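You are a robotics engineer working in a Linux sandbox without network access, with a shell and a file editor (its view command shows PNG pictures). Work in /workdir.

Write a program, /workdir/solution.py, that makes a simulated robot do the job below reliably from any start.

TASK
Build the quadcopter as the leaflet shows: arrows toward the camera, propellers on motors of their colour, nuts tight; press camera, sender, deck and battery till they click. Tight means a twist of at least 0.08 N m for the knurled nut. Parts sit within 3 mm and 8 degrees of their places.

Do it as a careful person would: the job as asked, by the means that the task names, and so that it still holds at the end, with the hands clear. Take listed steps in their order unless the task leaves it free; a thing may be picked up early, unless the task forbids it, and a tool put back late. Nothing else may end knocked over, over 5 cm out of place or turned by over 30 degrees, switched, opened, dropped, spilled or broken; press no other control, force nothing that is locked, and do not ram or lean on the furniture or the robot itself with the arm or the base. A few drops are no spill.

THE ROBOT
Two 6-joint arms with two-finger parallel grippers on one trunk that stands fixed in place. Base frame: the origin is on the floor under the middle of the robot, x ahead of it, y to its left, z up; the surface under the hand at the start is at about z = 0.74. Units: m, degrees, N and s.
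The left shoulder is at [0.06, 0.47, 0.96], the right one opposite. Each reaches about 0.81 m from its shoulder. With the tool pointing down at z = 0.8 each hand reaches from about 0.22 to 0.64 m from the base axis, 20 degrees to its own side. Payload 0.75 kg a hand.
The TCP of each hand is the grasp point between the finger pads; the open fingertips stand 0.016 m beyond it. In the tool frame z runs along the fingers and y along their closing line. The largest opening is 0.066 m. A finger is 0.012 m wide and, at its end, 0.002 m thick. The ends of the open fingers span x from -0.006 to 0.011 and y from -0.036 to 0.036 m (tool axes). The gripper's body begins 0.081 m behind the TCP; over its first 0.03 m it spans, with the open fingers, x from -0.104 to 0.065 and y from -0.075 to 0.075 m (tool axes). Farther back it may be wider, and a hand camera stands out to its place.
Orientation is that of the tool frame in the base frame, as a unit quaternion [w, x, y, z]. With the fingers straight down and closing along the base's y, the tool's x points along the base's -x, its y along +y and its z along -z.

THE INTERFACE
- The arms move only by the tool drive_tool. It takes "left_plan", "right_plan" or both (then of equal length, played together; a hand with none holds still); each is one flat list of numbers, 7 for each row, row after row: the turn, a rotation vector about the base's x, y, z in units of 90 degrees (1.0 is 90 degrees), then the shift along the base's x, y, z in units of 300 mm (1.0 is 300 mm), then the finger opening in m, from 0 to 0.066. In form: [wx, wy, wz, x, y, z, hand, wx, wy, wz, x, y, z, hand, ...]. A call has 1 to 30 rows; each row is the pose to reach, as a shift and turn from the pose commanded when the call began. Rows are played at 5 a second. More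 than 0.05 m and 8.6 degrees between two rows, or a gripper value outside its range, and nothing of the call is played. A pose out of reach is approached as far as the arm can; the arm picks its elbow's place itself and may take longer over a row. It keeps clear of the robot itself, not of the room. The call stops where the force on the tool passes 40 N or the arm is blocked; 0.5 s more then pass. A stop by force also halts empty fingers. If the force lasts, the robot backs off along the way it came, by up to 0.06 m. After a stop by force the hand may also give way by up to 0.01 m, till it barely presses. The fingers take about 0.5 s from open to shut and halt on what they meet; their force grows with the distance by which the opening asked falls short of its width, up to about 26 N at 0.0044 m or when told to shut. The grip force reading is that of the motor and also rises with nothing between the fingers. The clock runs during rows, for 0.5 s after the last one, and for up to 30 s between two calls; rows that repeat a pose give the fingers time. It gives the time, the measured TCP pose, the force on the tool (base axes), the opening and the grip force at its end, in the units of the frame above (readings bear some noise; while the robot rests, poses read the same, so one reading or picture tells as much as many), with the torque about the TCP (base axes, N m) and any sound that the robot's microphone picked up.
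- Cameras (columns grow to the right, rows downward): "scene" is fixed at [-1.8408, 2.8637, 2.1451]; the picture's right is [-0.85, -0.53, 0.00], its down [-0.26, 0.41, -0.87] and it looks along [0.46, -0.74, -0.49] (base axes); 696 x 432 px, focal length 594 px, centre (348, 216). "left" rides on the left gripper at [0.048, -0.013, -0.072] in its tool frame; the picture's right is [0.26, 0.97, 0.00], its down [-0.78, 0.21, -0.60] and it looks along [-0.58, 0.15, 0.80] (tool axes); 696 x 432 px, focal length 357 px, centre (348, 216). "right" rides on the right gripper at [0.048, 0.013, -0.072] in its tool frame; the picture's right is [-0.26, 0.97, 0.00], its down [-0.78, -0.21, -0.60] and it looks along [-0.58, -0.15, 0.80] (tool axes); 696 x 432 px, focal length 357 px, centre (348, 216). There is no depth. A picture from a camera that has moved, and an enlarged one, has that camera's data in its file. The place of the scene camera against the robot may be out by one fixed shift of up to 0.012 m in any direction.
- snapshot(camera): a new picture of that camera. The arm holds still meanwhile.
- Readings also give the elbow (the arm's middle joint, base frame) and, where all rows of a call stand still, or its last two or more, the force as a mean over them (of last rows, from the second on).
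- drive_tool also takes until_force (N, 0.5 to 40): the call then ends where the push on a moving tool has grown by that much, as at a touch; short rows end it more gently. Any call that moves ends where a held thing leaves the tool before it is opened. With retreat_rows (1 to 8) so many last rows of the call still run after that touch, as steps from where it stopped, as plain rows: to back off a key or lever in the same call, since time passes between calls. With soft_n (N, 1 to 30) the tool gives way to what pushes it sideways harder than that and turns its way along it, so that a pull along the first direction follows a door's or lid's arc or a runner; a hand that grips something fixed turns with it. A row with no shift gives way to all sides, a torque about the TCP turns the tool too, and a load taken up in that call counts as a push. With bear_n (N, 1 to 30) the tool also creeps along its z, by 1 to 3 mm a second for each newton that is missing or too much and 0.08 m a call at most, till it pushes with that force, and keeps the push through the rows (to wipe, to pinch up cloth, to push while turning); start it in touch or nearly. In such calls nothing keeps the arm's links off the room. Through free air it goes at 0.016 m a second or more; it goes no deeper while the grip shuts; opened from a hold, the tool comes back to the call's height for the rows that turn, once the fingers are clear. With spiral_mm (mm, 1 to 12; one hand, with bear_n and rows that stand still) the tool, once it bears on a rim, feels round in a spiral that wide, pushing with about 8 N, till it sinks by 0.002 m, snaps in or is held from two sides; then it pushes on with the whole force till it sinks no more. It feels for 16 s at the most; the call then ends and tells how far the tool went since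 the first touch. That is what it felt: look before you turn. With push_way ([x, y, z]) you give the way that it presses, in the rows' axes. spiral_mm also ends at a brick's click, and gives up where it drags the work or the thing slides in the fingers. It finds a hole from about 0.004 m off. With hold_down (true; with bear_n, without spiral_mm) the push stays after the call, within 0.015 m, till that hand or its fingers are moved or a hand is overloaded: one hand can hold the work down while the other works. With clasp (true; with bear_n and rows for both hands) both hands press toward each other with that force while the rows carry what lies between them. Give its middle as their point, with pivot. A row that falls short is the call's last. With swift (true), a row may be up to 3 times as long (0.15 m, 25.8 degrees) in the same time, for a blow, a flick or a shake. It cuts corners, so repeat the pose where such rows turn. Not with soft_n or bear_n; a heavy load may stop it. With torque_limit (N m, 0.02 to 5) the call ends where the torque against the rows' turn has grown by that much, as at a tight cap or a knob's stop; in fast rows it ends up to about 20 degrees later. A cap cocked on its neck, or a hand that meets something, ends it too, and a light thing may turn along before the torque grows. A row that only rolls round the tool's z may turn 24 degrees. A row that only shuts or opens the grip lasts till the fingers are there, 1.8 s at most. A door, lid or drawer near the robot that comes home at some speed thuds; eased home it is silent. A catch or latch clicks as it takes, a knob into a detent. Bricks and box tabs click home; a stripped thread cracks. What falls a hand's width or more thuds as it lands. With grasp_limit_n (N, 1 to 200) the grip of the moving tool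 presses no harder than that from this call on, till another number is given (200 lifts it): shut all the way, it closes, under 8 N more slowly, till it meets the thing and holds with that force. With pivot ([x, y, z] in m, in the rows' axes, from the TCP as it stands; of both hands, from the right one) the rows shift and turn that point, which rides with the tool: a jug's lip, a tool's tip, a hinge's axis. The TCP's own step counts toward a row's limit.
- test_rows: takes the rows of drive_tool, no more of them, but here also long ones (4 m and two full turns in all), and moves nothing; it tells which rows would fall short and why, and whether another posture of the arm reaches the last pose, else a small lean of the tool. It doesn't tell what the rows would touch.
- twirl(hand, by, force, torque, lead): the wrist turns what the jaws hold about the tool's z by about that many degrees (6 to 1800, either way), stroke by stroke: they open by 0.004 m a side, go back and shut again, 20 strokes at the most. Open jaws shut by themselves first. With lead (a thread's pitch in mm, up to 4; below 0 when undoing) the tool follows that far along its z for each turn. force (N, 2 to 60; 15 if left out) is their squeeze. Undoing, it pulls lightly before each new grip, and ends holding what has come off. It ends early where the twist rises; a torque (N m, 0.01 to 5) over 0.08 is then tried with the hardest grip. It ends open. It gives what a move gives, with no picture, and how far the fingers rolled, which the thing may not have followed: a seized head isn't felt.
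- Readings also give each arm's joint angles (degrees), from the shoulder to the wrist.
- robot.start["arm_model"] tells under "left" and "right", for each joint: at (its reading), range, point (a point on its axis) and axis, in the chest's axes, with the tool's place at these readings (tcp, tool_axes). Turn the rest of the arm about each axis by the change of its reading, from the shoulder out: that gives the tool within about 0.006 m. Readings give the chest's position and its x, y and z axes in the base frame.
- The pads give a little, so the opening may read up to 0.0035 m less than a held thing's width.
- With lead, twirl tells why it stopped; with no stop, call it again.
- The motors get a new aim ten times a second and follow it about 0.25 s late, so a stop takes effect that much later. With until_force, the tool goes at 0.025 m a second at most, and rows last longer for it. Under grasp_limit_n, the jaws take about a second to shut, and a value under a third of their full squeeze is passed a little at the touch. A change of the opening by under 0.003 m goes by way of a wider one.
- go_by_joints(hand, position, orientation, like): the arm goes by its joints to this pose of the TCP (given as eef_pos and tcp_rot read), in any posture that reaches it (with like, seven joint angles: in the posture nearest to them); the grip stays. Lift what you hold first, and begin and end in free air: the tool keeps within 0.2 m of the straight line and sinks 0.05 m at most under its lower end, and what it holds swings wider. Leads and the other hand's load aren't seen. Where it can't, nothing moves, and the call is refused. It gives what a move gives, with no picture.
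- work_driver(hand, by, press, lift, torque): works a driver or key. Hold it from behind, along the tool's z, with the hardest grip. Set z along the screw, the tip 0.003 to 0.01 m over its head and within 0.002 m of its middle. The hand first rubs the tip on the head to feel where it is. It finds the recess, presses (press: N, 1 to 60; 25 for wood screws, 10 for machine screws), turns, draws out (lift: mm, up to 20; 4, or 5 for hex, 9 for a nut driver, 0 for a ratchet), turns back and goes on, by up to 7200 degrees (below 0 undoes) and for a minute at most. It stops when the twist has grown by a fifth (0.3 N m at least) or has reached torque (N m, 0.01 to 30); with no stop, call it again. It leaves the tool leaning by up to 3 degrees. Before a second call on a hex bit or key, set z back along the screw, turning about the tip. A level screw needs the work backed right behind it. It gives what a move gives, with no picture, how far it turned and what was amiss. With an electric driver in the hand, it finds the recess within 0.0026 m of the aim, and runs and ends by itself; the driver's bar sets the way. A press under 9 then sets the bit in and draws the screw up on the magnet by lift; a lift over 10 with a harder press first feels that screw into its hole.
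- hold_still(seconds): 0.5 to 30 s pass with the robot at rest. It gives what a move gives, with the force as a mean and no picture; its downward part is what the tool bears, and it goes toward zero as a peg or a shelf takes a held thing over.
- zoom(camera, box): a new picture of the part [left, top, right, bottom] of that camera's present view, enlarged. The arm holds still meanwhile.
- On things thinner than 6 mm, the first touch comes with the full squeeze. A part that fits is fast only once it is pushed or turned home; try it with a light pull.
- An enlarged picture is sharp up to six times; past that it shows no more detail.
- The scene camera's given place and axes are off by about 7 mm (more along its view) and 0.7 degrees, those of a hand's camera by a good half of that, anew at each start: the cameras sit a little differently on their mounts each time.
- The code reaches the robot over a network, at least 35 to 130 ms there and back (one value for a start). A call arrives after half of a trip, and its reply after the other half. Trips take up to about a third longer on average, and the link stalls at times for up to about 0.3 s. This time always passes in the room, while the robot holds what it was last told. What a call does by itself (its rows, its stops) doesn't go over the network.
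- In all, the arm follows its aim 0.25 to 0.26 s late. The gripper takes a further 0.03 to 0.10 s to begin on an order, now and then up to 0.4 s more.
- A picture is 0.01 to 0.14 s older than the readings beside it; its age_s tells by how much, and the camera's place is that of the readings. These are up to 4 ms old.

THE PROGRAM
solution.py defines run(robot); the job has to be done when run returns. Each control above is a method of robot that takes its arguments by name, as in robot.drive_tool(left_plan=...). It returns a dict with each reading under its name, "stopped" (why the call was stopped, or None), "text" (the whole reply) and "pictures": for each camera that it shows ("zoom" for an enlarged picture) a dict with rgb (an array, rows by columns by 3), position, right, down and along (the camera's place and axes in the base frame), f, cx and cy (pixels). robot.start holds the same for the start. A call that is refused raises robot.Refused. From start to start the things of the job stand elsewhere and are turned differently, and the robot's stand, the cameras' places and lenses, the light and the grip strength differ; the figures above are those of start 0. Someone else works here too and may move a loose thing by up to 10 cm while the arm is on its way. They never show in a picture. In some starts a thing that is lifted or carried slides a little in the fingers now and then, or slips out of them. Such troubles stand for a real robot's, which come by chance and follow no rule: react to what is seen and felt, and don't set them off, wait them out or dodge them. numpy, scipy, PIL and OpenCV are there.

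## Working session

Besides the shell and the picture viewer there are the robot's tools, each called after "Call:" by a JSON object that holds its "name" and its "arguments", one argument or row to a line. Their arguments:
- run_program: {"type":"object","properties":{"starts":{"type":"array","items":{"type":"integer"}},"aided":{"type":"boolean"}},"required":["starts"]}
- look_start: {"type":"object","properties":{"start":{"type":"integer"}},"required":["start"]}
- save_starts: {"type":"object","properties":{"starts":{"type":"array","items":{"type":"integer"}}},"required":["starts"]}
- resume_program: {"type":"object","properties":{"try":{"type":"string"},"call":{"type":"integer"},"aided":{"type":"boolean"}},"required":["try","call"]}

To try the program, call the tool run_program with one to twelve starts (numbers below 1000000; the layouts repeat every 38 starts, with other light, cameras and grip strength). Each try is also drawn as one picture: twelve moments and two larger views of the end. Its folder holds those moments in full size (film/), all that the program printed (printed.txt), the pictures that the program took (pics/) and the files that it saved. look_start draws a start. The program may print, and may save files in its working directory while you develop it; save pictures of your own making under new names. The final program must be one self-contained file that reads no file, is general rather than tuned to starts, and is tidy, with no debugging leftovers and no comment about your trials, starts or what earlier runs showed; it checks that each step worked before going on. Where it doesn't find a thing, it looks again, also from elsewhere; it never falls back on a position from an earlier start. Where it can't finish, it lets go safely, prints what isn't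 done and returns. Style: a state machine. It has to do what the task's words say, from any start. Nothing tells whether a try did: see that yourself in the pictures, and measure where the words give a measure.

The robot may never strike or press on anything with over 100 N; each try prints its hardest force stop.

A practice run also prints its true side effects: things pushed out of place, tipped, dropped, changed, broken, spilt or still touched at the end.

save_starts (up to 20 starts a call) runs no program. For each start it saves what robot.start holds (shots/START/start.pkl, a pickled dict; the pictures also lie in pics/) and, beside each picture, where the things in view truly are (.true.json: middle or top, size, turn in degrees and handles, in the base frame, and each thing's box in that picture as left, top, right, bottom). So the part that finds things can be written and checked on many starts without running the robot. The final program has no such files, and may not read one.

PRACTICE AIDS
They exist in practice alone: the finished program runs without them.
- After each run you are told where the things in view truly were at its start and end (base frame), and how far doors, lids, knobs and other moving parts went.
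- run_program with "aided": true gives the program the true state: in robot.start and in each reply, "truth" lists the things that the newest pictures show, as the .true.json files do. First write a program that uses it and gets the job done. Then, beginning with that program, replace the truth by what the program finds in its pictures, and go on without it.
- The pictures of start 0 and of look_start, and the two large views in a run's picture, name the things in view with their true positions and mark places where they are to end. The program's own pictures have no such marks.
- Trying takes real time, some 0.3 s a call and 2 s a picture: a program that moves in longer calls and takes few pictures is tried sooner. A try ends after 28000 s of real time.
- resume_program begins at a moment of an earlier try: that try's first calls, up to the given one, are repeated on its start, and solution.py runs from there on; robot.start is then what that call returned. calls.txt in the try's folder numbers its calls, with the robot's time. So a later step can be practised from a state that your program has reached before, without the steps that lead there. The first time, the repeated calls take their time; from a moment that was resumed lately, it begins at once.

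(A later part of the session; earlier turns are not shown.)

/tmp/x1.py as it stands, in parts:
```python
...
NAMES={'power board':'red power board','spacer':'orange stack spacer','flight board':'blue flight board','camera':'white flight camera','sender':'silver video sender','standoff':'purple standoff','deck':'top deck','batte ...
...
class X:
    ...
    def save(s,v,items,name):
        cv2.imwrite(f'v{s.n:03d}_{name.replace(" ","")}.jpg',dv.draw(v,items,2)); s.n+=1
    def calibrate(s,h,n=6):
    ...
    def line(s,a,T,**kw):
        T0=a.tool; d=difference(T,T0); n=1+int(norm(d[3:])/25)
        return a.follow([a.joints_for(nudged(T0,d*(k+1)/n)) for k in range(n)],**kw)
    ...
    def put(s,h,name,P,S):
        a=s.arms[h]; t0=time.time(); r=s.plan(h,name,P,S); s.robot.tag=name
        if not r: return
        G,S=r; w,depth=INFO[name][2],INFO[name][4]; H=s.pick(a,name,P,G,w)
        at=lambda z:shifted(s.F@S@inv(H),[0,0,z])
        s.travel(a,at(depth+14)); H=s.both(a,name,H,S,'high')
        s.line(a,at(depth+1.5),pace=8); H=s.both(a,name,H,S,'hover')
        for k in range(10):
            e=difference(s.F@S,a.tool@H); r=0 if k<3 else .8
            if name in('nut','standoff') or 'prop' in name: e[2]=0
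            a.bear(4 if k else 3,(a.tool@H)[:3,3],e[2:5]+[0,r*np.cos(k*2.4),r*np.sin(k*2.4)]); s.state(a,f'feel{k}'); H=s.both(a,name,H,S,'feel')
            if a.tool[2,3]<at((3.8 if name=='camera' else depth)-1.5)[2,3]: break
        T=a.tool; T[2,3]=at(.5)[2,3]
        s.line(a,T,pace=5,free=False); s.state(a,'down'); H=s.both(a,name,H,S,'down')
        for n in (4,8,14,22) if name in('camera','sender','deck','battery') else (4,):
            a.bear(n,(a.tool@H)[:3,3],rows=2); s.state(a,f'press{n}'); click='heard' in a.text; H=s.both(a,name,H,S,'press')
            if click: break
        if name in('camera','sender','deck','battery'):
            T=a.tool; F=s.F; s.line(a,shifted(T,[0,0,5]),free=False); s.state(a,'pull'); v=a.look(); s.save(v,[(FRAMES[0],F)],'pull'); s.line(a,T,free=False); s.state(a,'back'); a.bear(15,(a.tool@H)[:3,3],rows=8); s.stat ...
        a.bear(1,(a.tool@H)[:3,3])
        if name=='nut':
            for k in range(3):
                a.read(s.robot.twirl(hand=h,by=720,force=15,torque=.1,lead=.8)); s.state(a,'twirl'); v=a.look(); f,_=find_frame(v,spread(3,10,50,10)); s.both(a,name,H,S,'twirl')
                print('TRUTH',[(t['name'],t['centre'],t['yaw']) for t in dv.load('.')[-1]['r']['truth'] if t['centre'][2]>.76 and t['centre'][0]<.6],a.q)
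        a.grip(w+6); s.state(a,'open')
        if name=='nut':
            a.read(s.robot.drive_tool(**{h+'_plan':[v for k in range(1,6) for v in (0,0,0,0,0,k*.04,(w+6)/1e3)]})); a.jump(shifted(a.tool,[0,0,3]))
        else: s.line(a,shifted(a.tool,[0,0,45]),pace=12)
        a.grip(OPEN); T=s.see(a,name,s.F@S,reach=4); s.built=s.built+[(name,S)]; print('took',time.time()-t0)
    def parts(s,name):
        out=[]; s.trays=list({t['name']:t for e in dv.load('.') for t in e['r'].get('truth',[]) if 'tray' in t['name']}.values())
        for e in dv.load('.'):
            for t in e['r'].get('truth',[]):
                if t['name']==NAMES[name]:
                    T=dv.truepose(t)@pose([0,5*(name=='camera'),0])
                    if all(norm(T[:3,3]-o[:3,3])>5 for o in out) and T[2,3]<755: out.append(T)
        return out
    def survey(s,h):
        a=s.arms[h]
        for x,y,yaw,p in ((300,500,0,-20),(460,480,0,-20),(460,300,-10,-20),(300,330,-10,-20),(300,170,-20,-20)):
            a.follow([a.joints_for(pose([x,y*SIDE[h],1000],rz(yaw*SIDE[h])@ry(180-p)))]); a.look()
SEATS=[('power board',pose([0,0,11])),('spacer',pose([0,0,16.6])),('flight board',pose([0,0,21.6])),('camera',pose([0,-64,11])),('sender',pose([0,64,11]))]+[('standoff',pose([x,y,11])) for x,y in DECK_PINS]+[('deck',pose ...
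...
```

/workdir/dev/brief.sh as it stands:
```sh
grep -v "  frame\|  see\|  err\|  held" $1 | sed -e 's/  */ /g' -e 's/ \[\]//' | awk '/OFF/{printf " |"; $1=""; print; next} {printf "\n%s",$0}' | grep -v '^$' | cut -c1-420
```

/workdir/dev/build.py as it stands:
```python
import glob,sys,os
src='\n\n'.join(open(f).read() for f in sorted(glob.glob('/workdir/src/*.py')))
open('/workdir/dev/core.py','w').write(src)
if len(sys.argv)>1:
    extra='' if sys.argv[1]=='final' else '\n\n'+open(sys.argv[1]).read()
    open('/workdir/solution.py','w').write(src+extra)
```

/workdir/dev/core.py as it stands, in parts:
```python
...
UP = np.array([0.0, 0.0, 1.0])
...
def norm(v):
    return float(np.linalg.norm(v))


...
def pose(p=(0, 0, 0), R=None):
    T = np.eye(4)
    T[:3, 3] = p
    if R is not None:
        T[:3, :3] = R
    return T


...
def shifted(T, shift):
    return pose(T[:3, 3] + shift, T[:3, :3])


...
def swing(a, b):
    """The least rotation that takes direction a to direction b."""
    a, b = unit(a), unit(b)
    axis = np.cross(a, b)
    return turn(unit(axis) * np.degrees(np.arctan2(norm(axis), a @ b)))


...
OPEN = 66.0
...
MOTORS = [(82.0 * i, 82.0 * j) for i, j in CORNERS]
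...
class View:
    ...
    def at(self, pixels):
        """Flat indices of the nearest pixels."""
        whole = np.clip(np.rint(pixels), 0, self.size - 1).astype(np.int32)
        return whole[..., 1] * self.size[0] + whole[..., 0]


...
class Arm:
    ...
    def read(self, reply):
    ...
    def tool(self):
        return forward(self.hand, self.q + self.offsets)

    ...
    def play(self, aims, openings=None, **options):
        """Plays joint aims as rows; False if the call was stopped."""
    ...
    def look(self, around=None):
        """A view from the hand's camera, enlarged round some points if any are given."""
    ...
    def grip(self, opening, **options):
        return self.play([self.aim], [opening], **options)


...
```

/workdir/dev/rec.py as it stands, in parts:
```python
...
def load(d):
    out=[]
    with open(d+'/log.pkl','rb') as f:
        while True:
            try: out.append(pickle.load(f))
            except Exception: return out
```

```bash
cd /workdir; sh dev/brief.sh runs/014_start1/out.txt | sed -n '2p;/PLAN nut/,$p'; grep -v "  err" runs/014_start29/out.txt | cut -c1-200;  sh dev/brief.sh runs/014_start23/out.txt | sed 's/tip \[[^]]*\]//' | cut -c1-220| grep -v "^ open\|^took\|^ shut\|^ lifted" | awk '/PLAN/{p=!($2=="standoff")} p'
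```

```text
[{'name': 'grey propeller tray', 'centre': [0.469, -0.415, 0.749], 'size': [0.26, 0.3, 0.019], 'yaw': -83.0, 'tilt': 0, 'foot_top_z': [0.74, 0.759]}, {'name': 'grey electronics tray', 'centre': [0.455, 0.185, 0.747], 'size': [0.26, 0.3, 0.014], 'yaw': -90.0, 'tilt': 0, 'foot_top_z': [0.74, 0.754]}]
PLAN nut None
PLAN nut (300, 0)
 shut tip [ 482.99 -337.02 748.33] F [-1.2 -0.2 0.7] w 15.3
 lifted tip [ 481.92 -336.71 772.1 ] F [-0.3 0.5 -3.7] w 15.3 | OFF [ 0.41 0.73 0.15 -1.06 -1.93 22.57]
 | OFF [-0.11 0.43 -0.03 0.63 -0.29 9.04]
 feel0 tip [461.63 -46.66 790.4 ] F [5.1 5. 9.2] w 14.6 | OFF [ 0.03 1. -0.09 0.1 0.17 6.13]
 down tip [462.4 -46.08 786.16] F [ 5.1 4.5 10.1] w 15.0 | OFF [ 0.77 2.82 0.22 -1.66 1.03 2.08]
 press4 tip [462.36 -46.12 786.22] F [-7.2 -7.3 7.3] w 14.6 | OFF [ 0.64 3.66 0.21 -1.81 1.04 2.07]
 twirl tip [469.04 -37.46 783.12] F [-5.1 -5.4 -0.9] w 16.3 ['fingers rolled: 163.0', 'strokes: 5', 'stopped: the arm has no room for the strokes'] | OFF [ -5.39 1.3 178.42 3.63 -2.14 0.43]
TRUTH [('quadcopter frame', [0.383, -0.117, 0.763], -94.0), ('green propeller', [0.47, -0.04, 0.774], -123.0), ('silver video sender', [0.413, 0.328, 0.762], 4.0), ('knurled nut', [0.47, -0.04, 0.789], -37.0)] [ 46.93 71.43 18.83 -1.79 92.83 175.1 ]
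 twirl tip [465.25 -42.54 770.43] F [ 1.6 2. -1.1] w 12.9 ['fingers rolled: 138.0', 'strokes: 5', 'stopped: the arm has no room for the strokes'] | OFF [-12.91 5.9 178. 6.6 -1.99 -13.18]
TRUTH [('quadcopter frame', [0.381, -0.119, 0.764], -94.0), ('green propeller', [0.468, -0.043, 0.774], -109.0), ('silver video sender', [0.413, 0.328, 0.762], 4.0), ('knurled nut', [0.468, -0.043, 0.789], -148.0)] [ 46.69 70.84 22.5 -1.3 91.18 175.3 ]
 twirl tip [468.81 -44.99 775.35] F [ 2.9 2.8 -2.2] w 13.6 ['fingers rolled: 3.0', 'strokes: 3', 'stopped: the arm has no room for the strokes'] | OFF [ 14.99 -5.88 -161.97 3.92 1.34 -9.07]
TRUTH [('quadcopter frame', [0.383, -0.118, 0.766], -95.0), ('blue propeller', [0.458, -0.207, 0.775], 25.0), ('green propeller', [0.472, -0.043, 0.779], -100.0), ('silver video sender', [0.413, 0.328, 0.762], 4.0), ('knurled nut', [0.472, -0.044, 0.793], -151.0)] [ 46.2 71.47 20.29 -1.4 92.7 156. ]
 open tip [469.67 -44.13 780.46] F [-5. -4.7 0.3] w 22.4
left [ 0.   -0.04  0.08 -0.78 -2.59 -3.15] [1.   0.14 0.26 0.05 0.14 0.13 1.   1.   1.   2.5  2.5  2.5 ] [0.09 0.04 0.04 0.19 0.16 0.16] 6
   see frame 0.65 [-0.05  0.07  0.03  0.03 -0.13  0.22]
   see frame 0.64 [ 0.18  0.1  -0.08 -0.3   0.82 -0.37]
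   see frame 0.65 [-0.04 -0.16  0.04  0.45 -0.75  0.12]
   shut tip [469.97  18.13 744.61] F [ 0.  -0.3  3.7] w 47.6 []
   held 0.59 [-0.24  0.06 -0.11  0.23 -0.02 -0.35]
   lifted tip [466.92  22.15 760.96] F [ 2.6 -2.6 -6.4] w 47.6 []
   held 0.6 [-0.01  0.35  0.01  0.08 -0.02 -0.04]
   carried tip [379.42  28.77 800.44] F [-4.2  8.6 -2. ] w 47.6 []
   held 0.65 [ 0.05 -0.03  0.03 -0.05 -0.    0.04]
   down tip [382.35  26.98 754.76] F [-2.1  4.5  9.1] w 47.7 []
   see frame 0.36 [-0.11  2.06 -0.82  2.35 -3.32  5.29]
none
   see frame 0.55 [-0.52  2.25  0.11 -1.27 -0.43  3.6 ]
   see frame 0.59 [ 0.1  -0.03 -0.11  0.46  0.48  0.46]
   see frame 0.57 [-0.04 -0.12  0.04  0.39  0.01 -0.1 ]
   shut tip [381.51  27.18 753.9 ] F [ 0.3 -1.3  0.4] w 47.6 []
   held 0.56 [ 0.15  0.03  0.03 -0.21 -0.02 -0.18]
   lifted tip [380.92  29.07 773.84] F [ 2.4 -3.1 -6.4] w 47.6 []
   held 0.58 [-0.03  0.31  0.02  0.03  0.    0.04]
   carried tip [379.35   0.68 797.9 ] F [ 5.1 -6.8 -5.9] w 47.6 []
   held 0.59 [-0.02 -0.06 -0.01 -0.02  0.02  0.06]
   down tip [381.34  -0.32 746.42] F [-0.6  0.4 -1.3] w 47.6 []
   see frame 0.56 [-0.03  0.09 -0.24  1.44  0.08 -0.15]
PLAN power board (180, -5)
 | OFF [ 0.16 -0.21 -0.1 0.44 0.75 24.25]
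 feel0  F [-1.1 0.9 1.3] w 40.9 | OFF [-0.37 0.01 -0.09 -0.59 -1.15 21.43]
 feel1  F [-5.3 6.1 1.7] w 40.9 | OFF [-0.22 0.31 -0.06 -0.43 -0.37 17.12]
 down  F [ 2.2 -3.3 9.5] w 41.0 | OFF [ 0.01 0.45 -0.2 -0.35 -0.01 1.88]
 press4  F [-4.1 5.3 4.7] w 40.9 | OFF [-0.07 0.45 -0.17 -0.36 -0.03 1.89]
PLAN spacer (90, -5)
STOP stopped in row 10 (left hand): the held thing left the tool; the commanded pose is now the measured one | OFF [ 1.61 2.32 -54.41 -144.48 26.61 109.33]
 | OFF [ 2.47 0.24 -0.92 3.64 1.3 38.06]
 feel0  F [ 3.2 -3.6 -1.6] w 0.0 | OFF [ 2.68 2.32 0.61 -5.51 4.19 39.13]
 feel1  F [-2.4 2.9 -0.2] w 0.0 | OFF [ 3.66 1.26 0.44 -4.98 4.33 45.89]
 feel2  F [-2.9 3.5 -0.6] w 0.0 | OFF [ 3.65 1.39 -0.3 -2.83 4.15 50.65]
 feel3  F [-0.9 2.6 -1.5] w 0.0 | OFF [ 3.91 0.12 -0.15 -8.94 2.65 52.68]
 feel4  F [-4.4 5. -0.5] w 0.0 | OFF [ 4.88 -1.62 -0.39 -2.9 3.83 60.57]
 feel5  F [-4.4 8.2 0.4] w 0.0 | OFF [ 5.74 -2.1 0.16 -0.78 4.9 73.7 ]
 feel6  F [-4.6 6.9 0.2] w 0.0 | OFF [ 5.65 0.2 -0.06 0.12 3.96 86.37]
 feel7  F [-2.9 4.5 0.4] w 0.0 | OFF [ 5.36 2.25 0.31 1.47 4.67 97.81]
 feel8  F [-1.8 3.2 1.1] w 0.0 | OFF [ 5.87 2.48 0.22 -6.84 3.61 109.76]
 feel9  F [-0.7 1.5 1.1] w 0.0 | OFF [ 6.34 2.06 -0.61 -5.54 1.57 116.24]
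 down  F [-2.7 4.8 2. ] w 0.0 | OFF [ 9.12 2.92 -1.28 -12.89 3.72 10.93]
 press4  F [ 7.9 -8.9 -3. ] w 0.0 | OFF [ 9.29 5.28 -2.03 -23.66 4.04 1.7 ]
PLAN flight board (180, -5)
 | OFF [ 0.81 0.16 0.84 -2.9 1.83 15.5 ]
 feel0  F [ 3.2 -4.7 0.4] w 0.0 | OFF [ 0.44 0.36 -0.36 -4.52 -1.05 9.4 ]
 feel1  F [ 0.5 -0.5 1.5] w 0.0 | OFF [ 0.65 0.66 0.11 -1.71 1.41 8.48]
 down  F [ 0. -0.8 -0.1] w 0.0 | OFF [ 0.76 2.16 -1.15 -4.48 0.12 -3.78]
 press4  F [ 3.1 -3.1 0.9] w 0.0 | OFF [ 0.19 3.25 -1.4 -8.82 -2. -10.02]
PLAN camera (90, 0)
 | OFF [ 0.17 -1.3 -0.37 -0.39 -7.94 1.27]
 feel0  F [ 3.5 -7.1 -2. ] w 0.0 | OFF [ 1.42 -1.53 -0.54 -6.8 -6.31 -24.11]
 down  F [ 4.5 -7.9 -1.7] w 0.0 | OFF [ 1.77 -3.3 -0.26 -4.24 -9.97 -4.41]
 press4  F [ 2.1 -3.9 0.1] w 0.0 | OFF [ 1.59 -3.7 -0.14 -8.68 -15.51 -23.81]
 press8  F [ 2.1 -3.1 -0.2] w 0.0 | OFF [ 1.33 -3.97 -0.75 -16.7 -22.55 -45.39]
 press14  F [ 1.8 -1.8 18.2] w 0.0 | OFF [ 2.21 -6.02 -0.95 -15.81 -22.25 -46.31]
 press22  F [ 1. 0. 26.7] w 0.0 | OFF [ 3.04 -8.2 -0.95 -14.43 -21.76 -46.65]
 pull  F [ 4.2 -6.1 -3.5] w 0.0
 back  F [-3.8 8.1 11.6] w 0.0
 again  F [ 0.9 0.7 20. ] w 0.0
PLAN sender None
```

```bash
cd /workdir
python - <<'E'
p='/workdir/dev/exp.py'; s=open(p).read()
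a=s.index("        if name=='nut':\n            for k"); b=s.index("        a.grip(w+6)")
s=s[:a]+'''        if name=='nut':
            def tr(t): print(t,'q6',round(a.q[5]),'tq',dv.load('.')[-1]['r'][h+'_wrist_torque'][2],'w',round(a.width,1),a.stopped,'heard' in a.text and a.text.split('heard')[1][:12],a.tool[:3,3],end=' '); s.save(a.look(),[],'screw'); print([(t['name'][-3:],t['centre'],t['yaw']) for t in dv.load('.')[-1]['r']['truth'] if 'frame' in t['name'] or norm(np.array(t['centre'])*1e3-a.tool[:3,3])<40])
            def roll(q6,step=23,**kw):
                b=a.aim.copy(); b[5]=q6; return a.play(list(np.linspace(a.aim,b,2+int(abs(q6-a.aim[5])/step))[1:]),**kw)
            tr('start')
            for k in range(12):
                ok=roll(165,torque_limit=.06); tr('turn')
                if not ok: break
                a.grip(26); roll(-165); s.line(a,pose([*(s.F@S)[:2,3],s.F[2,3]+16+max(43,47-k)],swing(a.tool[:3,2],-UP)@a.tool[:3,:3])); a.grip(0); tr('shut')
            a.grip(26); s.line(a,pose([*(s.F@S)[:2,3],s.F[2,3]+16+43],swing(a.tool[:3,2],-UP)@a.tool[:3,:3])); roll(0); a.grip(0); tr('shut')
            for k in range(16): roll(a.aim[5]+2+k//4*2); tr('slow')
'''+s[b:]
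a=s.index("        if name=='nut':\n            a.read(s.robot.drive"); b=s.index("        a.grip(OPEN)")
s=s[:a]+"        s.line(a,shifted(a.tool,[0,0,45]),pace=12)\n"+s[b:]
s=s.replace("T[2,3]=at(.5)[2,3]","T[2,3]=at(.5+5*(name=='nut'))[2,3]").replace("q[2]>32","q[2]>38")
open(p,'w').write(s)
E
cat dev/exp.py > /tmp/x1.py; cat >> /tmp/x1.py <<'E'
def run(robot):
    x=X(robot)
    if x.F[1,3]>-50:
        x.survey('left'); x.calibrate('left',8); P={n:x.parts(n) for n in NAMES}
        for n,S in SEATS:
            if P[n]: x.put('left',n,P[n].pop(0),S)
    else:
        x.survey('right'); x.calibrate('right',8); P={n:x.parts(n) for n in NAMES}
        for i in (0,1):
            n=['blue propeller','green propeller'][i%2]; x.put('right',n,P[n].pop(0),pose([*MOTORS[i],30]))
        N=[T for T in P['nut'] if abs(T[1,3]+272)>9]
        for i in (0,1): x.put('right','nut',N.pop(0),pose([*MOTORS[i],38]))
E
python dev/build.py /tmp/x1.py
```

```text
(no output)
```

Call:
{"name": "run_program", "arguments": {
  "starts": [0,1],
  "aided": true
}}

```text
start 0: the program ran to its end; ended at 268 s after 287 calls; force stops 0; side effects: none; picture: runs/015_start0/film.png
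truly, at the start (base frame, m): quadcopter frame middle [0.445, 0.056, 0.763], turned 76.0 degrees; orange stack spacer middle [0.43, 0.265, 0.753], turned -90.0 degrees; blue flight board middle [0.5, 0.265, 0.754], turned -90.0 degrees; purple standoff middle [0.499, 0.497, 0.754], turned -113.0 degrees; purple standoff middle [0.611, 0.346, 0.754], turned -101.0 degrees; blue propeller middle [0.371, -0.297, 0.756], turned -87.0 degrees; green propeller middle [0.503, -0.304, 0.756], turned -98.0 degrees; blue propeller middle [0.569, -0.308, 0.756], turned -89.0 degrees; green propeller middle [0.437, -0.301, 0.756], turned -100.0 degrees; white flight camera middle [0.413, 0.443, 0.754], turned 51.0 degrees; silver video sender middle [0.453, 0.479, 0.762], turned 118.0 degrees; top deck middle [0.51, 0.41, 0.757], turned -90.0 degrees; yellow flight battery middle [0.52, 0.335, 0.759], turned -90.0 degrees; knurled nut middle [0.587, -0.17, 0.75], turned -161.0 degrees; knurled nut middle [0.417, -0.168, 0.75], turned 177.0 degrees; knurled nut middle [0.353, -0.096, 0.746], turned 162.0 degrees
truly, at the end (base frame, m): quadcopter frame middle [0.442, 0.059, 0.763], turned 76.0 degrees; blue propeller middle [0.371, -0.297, 0.756], turned -87.0 degrees; blue propeller middle [0.569, -0.308, 0.756], turned -89.0 degrees; green propeller middle [0.437, -0.301, 0.756], turned -100.0 degrees; top deck middle [0.442, 0.059, 0.785], turned -104.0 degrees; yellow flight battery middle [0.442, 0.059, 0.797], turned 76.0 degrees; knurled nut middle [0.417, -0.168, 0.75], turned 177.0 degrees; knurled nut middle [0.353, -0.096, 0.746], turned 162.0 degrees; grey electronics tray middle [0.455, 0.335, 0.747], turned -90.0 degrees; quadcopter leaflet middle [0.753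, 0.067, 0.873], turned -87.0 degrees; grey propeller tray middle [0.471, -0.278, 0.749], turned -93.0 degrees; yellow duster middle [0.641, -0.544, 0.757], its own corners [[0.704, -0.486, 0.744], [0.755, -0.56, 0.753], [0.523, -0.554, 0.741], [0.655, -0.481, 0.754]], 32% lying open

start 1: the program ran to its end; ended at 325 s after 307 calls; force stops 0; side effects: none; picture: runs/015_start1/film.png
truly, at the start (base frame, m): quadcopter frame middle [0.378, -0.119, 0.763], turned -95.0 degrees; red power board middle [0.36, 0.115, 0.754], turned 0.0 degrees; orange stack spacer middle [0.43, 0.115, 0.753], turned -90.0 degrees; blue flight board middle [0.5, 0.115, 0.754], turned -90.0 degrees; purple standoff middle [0.279, 0.207, 0.754], turned 54.0 degrees; purple standoff middle [0.425, 0.064, 0.758], turned 77.0 degrees; purple standoff middle [0.316, 0.111, 0.758], turned -157.0 degrees; blue propeller middle [0.374, -0.451, 0.756], turned -77.0 degrees; green propeller middle [0.505, -0.436, 0.756], turned -88.0 degrees; blue propeller middle [0.57, -0.428, 0.756], turned -79.0 degrees; green propeller middle [0.439, -0.443, 0.756], turned -90.0 degrees; silver video sender middle [0.413, 0.328, 0.762], turned 4.0 degrees; top deck middle [0.564, -0.013, 0.746], turned -51.0 degrees; yellow flight battery middle [0.496, 0.185, 0.759], turned -61.0 degrees; knurled nut middle [0.501, -0.272, 0.746], turned 170.0 degrees; knurled nut middle [0.488, -0.337, 0.75], turned 83.0 degrees
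truly, at the end (base frame, m): quadcopter frame middle [0.38, -0.115, 0.763], turned -99.0 degrees; red power board middle [0.36, 0.115, 0.754], turned 0.0 degrees; orange stack spacer middle [0.43, 0.115, 0.753], turned -90.0 degrees; blue flight board middle [0.5, 0.115, 0.754], turned -90.0 degrees; purple standoff middle [0.279, 0.207, 0.754], turned 54.0 degrees; purple standoff middle [0.425, 0.064, 0.758], turned 77.0 degrees; purple standoff middle [0.316, 0.111, 0.758], turned -157.0 degrees; green propeller middle [0.287, -0.183, 0.774], turned -111.0 degrees; green propeller middle [0.437, -0.443, 0.756], turned -91.0 degrees; silver video sender middle [0.413, 0.328, 0.762], turned 4.0 degrees; top deck middle [0.564, -0.013, 0.746], turned -51.0 degrees; yellow flight battery middle [0.496, 0.185, 0.759], turned -61.0 degrees; knurled nut middle [0.501, -0.272, 0.746], turned 170.0 degrees; grey propeller tray middle [0.467, -0.415, 0.749], turned -84.0 degrees; grey electronics tray middle [0.455, 0.185, 0.747], turned -90.0 degrees; teal junior t-shirt middle [0.666, 0.449, 0.778], its own corners (two of the hem, then the upper outer ends) [[0.659, 0.426, 0.773], [0.692, 0.447, 0.746], [0.607, 0.473, 0.745], [0.762, 0.51, 0.745]], the middle of its top edge [0.681, 0.519, 0.746], 17% lying open
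```

```bash
cd /workdir; sh dev/brief.sh runs/015_start1/out.txt | sed -n '/PLAN nut/,$p' | sed "s/None False//;s/[()',]//g;s/0\.\([0-9][0-9][0-9]\)/\1/g";  sh dev/brief.sh runs/015_start0/out.txt | sed 's/tip \[[^]]*\]//' | cut -c1-220| grep -v "^ open\|^took\|^ shut\|^ lifted" | awk '/PLAN/{p=($2=="camera"||$2=="sender"||$2=="deck"||$2=="battery")} p'
```

```text
PLAN nut 300 0
 shut tip [ 482.43 -336.9 748.62] F [ 2.4 0.6 -0.5] w 14.6
 lifted tip [ 481.61 -337.2 772.54] F [-0.6 -0.4 -3.8] w 14.6 | OFF [-1. -1.48 0.03 -0.63 -0.23 22.62]
 | OFF [-0.4 -1.07 0.06 -0.83 0.95 10.16]
 feel0 tip [298.44 -33.49 789.67] F [-1.8 -2.9 1.2] w 14.6 | OFF [-0.73 -1.82 0.1 1.01 -0.3 6.96]
 down tip [298.48 -32.92 787.32] F [-0.3 -0.8 4.3] w 14.6 | OFF [-1.09 -1.2 0.07 0.22 -0.25 4.4 ]
 press4 tip [298.61 -32.76 787.21] F [-1. -0.8 11.4] w 14.6 | OFF [-1.07 -1.07 0.07 0.14 -0.19 4.29]
start q6 9 tq -0.02 w 14.6  [300.31 -29.91 803.25] [ame [378 -119 763] -94.0 ler [302 -031 774] 55.0 nut [302 -031 789] 123.0]
turn q6 164 tq 0.01 w 14.6  [300.74 -29.35 802.91] [ame [378 -119 763] -94.0 ler [302 -031 774] 55.0 nut [302 -031 789] -32.0]
shut q6 -166 tq 0.0 w 15.6  [301.13 -30.07 802.93] [ame [378 -0.12 763] -94.0 ler [303 -031 774] 55.0 nut [303 -031 789] -32.0]
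turn q6 164 tq 0.0 w 15.6  [301.97 -29.59 802.78] [ame [378 -119 764] -95.0 ler [303 -031 774] 55.0 nut [303 -031 788] -1.0]
shut q6 -164 tq -0.04 w 15.6  [301.34 -29.75 801.4 ] [ame [378 -119 763] -95.0 ler [303 -031 774] 55.0 nut [303 -031 788] -1.0]
turn q6 165 tq 0.01 w 15.6  [301.06 -30.04 801.1 ] [ame [378 -119 764] -95.0 ler [303 -031 774] 55.0 nut [303 -031 788] 30.0]
shut q6 -165 tq 0.02 w 15.0  [300.96 -29.65 801.66] [ame [378 -119 763] -95.0 ler [303 -031 774] 55.0 nut [303 -031 787] 30.0]
turn q6 165 tq -0.02 w 15.0  [301.79 -28.85 801. ] [ame [378 -119 764] -95.0 ler [304 -0.03 774] 55.0 nut [304 -0.03 786] 58.0]
shut q6 -164 tq 0.02 w 15.6  [300.67 -29.86 799.32] [ame [378 -119 764] -95.0 ler [304 -0.03 774] 55.0 nut [303 -0.03 787] 59.0]
turn q6 164 tq 0.01 w 15.6  [299.81 -31.25 798.55] [ame [377 -119 764] -94.0 ler [302 -031 774] 55.0 nut [302 -031 786] 90.0]
shut q6 -165 tq 0.03 w 15.6  [300.47 -29.12 798.95] [ame [377 -119 763] -94.0 ler [302 -031 774] 55.0 nut [302 -031 786] 90.0]
turn q6 165 tq -0.01 w 15.6  [300.44 -28.44 798.61] [ame [377 -119 764] -95.0 ler [302 -0.03 774] 55.0 nut [302 -0.03 785] 120.0]
shut q6 -165 tq -0.02 w 15.0  [299.26 -31.18 801.54] [ame [377 -0.12 764] -94.0 ler [302 -032 774] 55.0 nut [302 -032 785] 120.0]
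turn q6 164 tq 0.04 w 15.0  [300.64 -31.05 801.73] [ame [378 -0.12 764] -95.0 ler [303 -031 775] 55.0 nut [303 -031 786] 150.0]
shut q6 -165 tq 0.01 w 15.6  [301.51 -29.43 798.92] [ame [378 -119 763] -95.0 ler [303 -031 774] 55.0 nut [303 -031 784] 150.0]
turn q6 -126 tq -0.12 w 15.0 stopped in row 3 right hand: the torque grew by the amount asked; the commanded pose is now the measured one False [302.16 -29. 798.82] [ame [374 -122 763] -97.0 ler [303 -031 774] 52.0 nut [303 -031 784] 123.0]
shut q6 0 tq 0.02 w 0.0  [301.62 -25.5 816.16] [ame [374 -122 763] -97.0 nut [303 -031 784] 123.0]
slow q6 2 tq 0.03 w 0.0  [301.56 -25.53 816.35] [ame [374 -122 763] -97.0 nut [303 -031 784] 123.0]
slow q6 4 tq 0.04 w 0.0  [302.12 -24.58 817.7 ] [ame [374 -122 763] -97.0 nut [303 -031 784] 123.0]
slow q6 6 tq 0.03 w 0.0  [302.25 -24.41 817.72] [ame [374 -122 763] -97.0 nut [303 -031 784] 123.0]
slow q6 7 tq 0.04 w 0.0  [302.24 -24.34 817.73] [ame [374 -122 763] -97.0 nut [303 -031 784] 123.0]
slow q6 11 tq -0.02 w 0.0  [302.24 -24.34 817.73] [ame [374 -122 763] -97.0 nut [303 -031 784] 123.0]
slow q6 15 tq 0.06 w 0.0  [302.24 -24.34 817.73] [ame [374 -122 763] -97.0 nut [303 -031 784] 123.0]
slow q6 19 tq 0.07 w 0.0  [302.24 -24.35 817.65] [ame [374 -122 763] -97.0 nut [303 -031 784] 123.0]
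slow q6 23 tq 0.0 w 0.0  [301.47 -24.45 818.16] [ame [374 -122 763] -97.0 nut [303 -031 784] 123.0]
slow q6 29 tq -0.02 w 0.0  [301.72 -24.14 818.15] [ame [374 -122 763] -97.0 nut [303 -031 784] 123.0]
slow q6 35 tq 0.01 w 0.0  [301.73 -24.03 818.05] [ame [374 -122 763] -97.0 nut [303 -031 784] 123.0]
slow q6 41 tq 0.04 w 0.0  [301.73 -23.3 818.96] [ame [374 -122 763] -97.0 nut [303 -031 784] 123.0]
slow q6 47 tq 0.0 w 0.0  [302. -22.25 819.43] [ame [374 -122 763] -97.0 nut [303 -031 784] 123.0]
slow q6 55 tq 0.01 w 0.0  [302.1 -23.05 819.05] [ame [374 -122 763] -97.0 nut [303 -031 784] 123.0]
slow q6 63 tq 0.01 w 0.0  [302.67 -22.56 818.97] [ame [374 -122 763] -97.0 nut [303 -031 784] 123.0]
slow q6 70 tq 0.0 w 0.0  [301.77 -22.18 819.05] [ame [374 -122 763] -97.0 nut [303 -031 784] 123.0]
slow q6 78 tq 0.03 w 0.0  [302.33 -22.5 819.05] [ame [374 -122 763] -97.0 nut [303 -031 784] 123.0]
 open tip [298.75 -21.76 802.91] F [0.9 0.9 0.1] w 23.1
took 236.99368357658386
PLAN nut 120 0
 shut tip [ 260.74 -332.17 747.08] F [-1.8 -0.9 1.2] w 0.0
 lifted tip [ 257.06 -334.74 773.42] F [-0.8 0.7 -4.3] w 0.0 | OFF [-0.68 -1.4 0.21 9.34 0.9 21.13]
 | OFF [-0.96 -1.68 1.28 3.15 2.21 7.15]
 feel0 tip [ 274.89 -203.43 791.56] F [-2.5 -3.3 0.9] w 0.0 | OFF [-2.03 -1.95 2.54 3.96 -1.08 3.71]
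 down tip [ 271.91 -207.34 791.64] F [ 0. 0. -4.4] w 0.0 | OFF [-2.96 -3.02 2.6 8.07 -3.22 3.08]
 press4 tip [ 268.58 -211.78 789.16] F [-1.6 -2.1 1.5] w 0.0 | OFF [-3.86 -4.37 3. 13.07 -5.89 0.16]
start q6 -1 tq 0.02 w 0.0  [ 269.85 -209.13 802.7 ] [ame [374 -122 763] -97.0 ler [282 -194 774] -127.0]
turn q6 162 tq 0.01 w 0.0  [ 270.8 -209.06 799.76] [ame [374 -122 763] -97.0 ler [282 -194 774] -127.0]
shut q6 -166 tq 0.06 w 0.0  [ 280.69 -194.34 804.82] [ame [374 -122 763] -97.0 ler [282 -194 774] -127.0]
turn q6 162 tq -0.02 w 0.0  [ 281.06 -193.65 806.42] [ame [374 -122 763] -97.0 ler [282 -194 774] -127.0]
shut q6 -166 tq 0.0 w 0.0  [ 280.37 -194.79 802.74] [ame [374 -122 763] -97.0 ler [282 -194 774] -127.0]
turn q6 161 tq 0.03 w 0.0  [ 282.91 -190.54 802.84] [ame [374 -122 763] -97.0 ler [282 -194 774] -127.0]
shut q6 -167 tq -0.05 w 0.0  [ 281.14 -191.46 803.55] [ame [374 -122 763] -97.0 ler [282 -194 774] -127.0]
turn q6 162 tq -0.02 w 0.0  [ 281.63 -190.53 806.18] [ame [374 -122 763] -97.0 ler [282 -194 774] -127.0]
shut q6 -167 tq -0.03 w 4.1  [ 280.82 -192.57 801.17] [ame [374 -122 763] -97.0 ler [282 -194 774] -127.0]
turn q6 162 tq -0.02 w 4.1  [ 281.97 -191.21 800.02] [ame [373 -123 763] -97.0 ler [282 -195 774] -127.0]
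shut q6 -167 tq -0.07 w 4.1  [ 280.46 -191.56 800.54] [ame [372 -123 764] -97.0 ler [0.28 -193 774] -127.0]
turn q6 -21 tq 0.0 w 0.0 stopped in row 8 right hand: the held thing left the tool; the commanded pose is now the measured one False [ 279.04 -191.76 803.12] [ame [372 -121 763] -99.0 ler [278 -0.19 774] -127.0]
shut q6 0 tq 0.04 w 0.0  [ 275.35 -196.26 792.34] [ame [374 -121 763] -98.0 ler [282 -0.19 774] -115.0]
slow q6 2 tq -0.03 w 0.0  [ 275.28 -196.29 792.33] [ame [374 -121 763] -98.0 ler [282 -191 774] -115.0]
slow q6 4 tq 0.01 w 0.0  [ 275.38 -196.33 792.26] [ame [374 -121 763] -98.0 ler [282 -191 774] -115.0]
slow q6 6 tq -0.03 w 0.0  [ 275.38 -196.25 792.28] [ame [374 -121 763] -98.0 ler [282 -191 774] -115.0]
slow q6 8 tq -0.01 w 0.0  [ 275.46 -196.24 792.15] [ame [374 -121 763] -98.0 ler [282 -191 774] -115.0]
slow q6 12 tq -0.02 w 0.0  [ 275.39 -196.03 792.17] [ame [374 -121 763] -98.0 ler [282 -191 774] -115.0]
slow q6 16 tq -0.01 w 0.0  [ 275.31 -195.95 792.18] [ame [374 -121 763] -98.0 ler [282 -191 774] -116.0]
slow q6 20 tq -0.04 w 0.0  [ 275.17 -195.91 792.16] [ame [374 -121 763] -98.0 ler [282 -191 774] -116.0]
slow q6 24 tq -0.02 w 0.0  [ 275.18 -195.89 792.23] [ame [374 -121 763] -98.0 ler [282 -191 774] -116.0]
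slow q6 30 tq -0.04 w 0.0  [ 275.1 -195.9 792.23] [ame [374 -121 763] -98.0 ler [282 -191 774] -116.0]
slow q6 36 tq -0.03 w 0.0  [ 274.83 -195.82 792.27] [ame [374 -121 763] -98.0 ler [282 -191 774] -116.0]
slow q6 43 tq -0.03 w 0.0  [ 274.71 -195.62 792.28] [ame [374 -121 763] -98.0 ler [282 -191 774] -116.0]
slow q6 49 tq -0.03 w 0.0  [ 274.33 -196.09 792.41] [ame [374 -121 763] -98.0 ler [282 -191 774] -115.0]
slow q6 57 tq -0.03 w 0.0  [ 274.54 -196.1 792.28] [ame [374 -121 763] -98.0 ler [282 -191 774] -115.0]
slow q6 65 tq -0.03 w 0.0  [ 274.54 -196.1 792.28] [ame [374 -121 763] -98.0 ler [282 -191 774] -115.0]
slow q6 72 tq 0.0 w 0.0  [ 274.61 -196.11 792.22] [ame [374 -121 763] -98.0 ler [282 -191 774] -115.0]
slow q6 81 tq 0.0 w 0.0  [ 274.69 -196.02 792.19] [ame [374 -121 763] -98.0 ler [282 -191 774] -115.0]
 open tip [ 271.17 -196.25 776.6 ] F [-3.1 -1.9 9. ] w 22.1
took 176.77647304534912
PLAN camera None
PLAN sender None
PLAN deck (90, 0)
 | OFF [ 0.09 -0.11 -0.06 -0.57 0.52 8.96]
 feel0  F [-5.5 6.8 0.4] w 40.8 | OFF [ 0.32 -0.46 -0.06 1.12 0.65 4.86]
 down  F [0.4 0. 3.2] w 40.8 | OFF [ 0.11 -0.41 -0.11 0.67 -0.34 0.85]
 press4  F [-3.3 2.8 3.4] w 40.8 | OFF [ 0.13 -0.4 -0.11 0.65 -0.24 0.68]
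 press8  F [-6.8 6.9 7.9] w 40.8 ['heard: snap'] | OFF [ 0.51 -0.36 -0.14 -0.04 -0.51 -1.03]
 pull  F [ 5. -4.6 -5. ] w 40.8
 back  F [ 5.5 -6.1 3.8] w 40.8
 again  F [ 2.9 -2.8 15.8] w 40.8
PLAN battery (90, 0)
 | OFF [-0.11 -0.16 -0.06 -1.27 -0.53 12.3 ]
 feel0  F [-0.5 1.1 -1.2] w 34.6 | OFF [ 0.04 -0.77 -0.06 1.23 0.43 9.64]
 feel1  F [-1.1 2.9 1.8] w 34.6 | OFF [ 0.35 -0.85 -0.23 0.86 0.96 7.57]
 feel2  F [-2.9 3.7 0.3] w 34.6 | OFF [ 0.56 -0.64 -0.07 0.62 -0.47 5.52]
 down  F [-1.9 1.8 0.7] w 34.6 | OFF [ 0.76 -0.5 -0.1 0.73 -0.23 -0.14]
 press4  F [-3.1 3.2 0.5] w 34.6 ['heard: snap'] | OFF [ 0.5 -0.35 -0.18 0.43 -0.53 -1.46]
 pull  F [ 4.8 -4.9 -6.5] w 34.6
 back  F [ 0.6 0.3 -3. ] w 34.6
 again  F [-1.2 1.7 13.4] w 34.6
```

```bash
cd /workdir; wc -l src/*.py dev/*.py
```

```text
   174 src/a_geom.py
   143 src/b_solids.py
   129 src/c_shapes.py
   247 src/d_vision.py
   119 src/e_arm.py
    74 src/f_find.py
    42 src/g_calib.py
     6 dev/build.py
   940 dev/core.py
    75 dev/dv.py
   131 dev/exp.py
    31 dev/kin.py
    59 dev/models.py
    12 dev/mont.py
    46 dev/parts.py
    24 dev/rec.py
  2252 total
```

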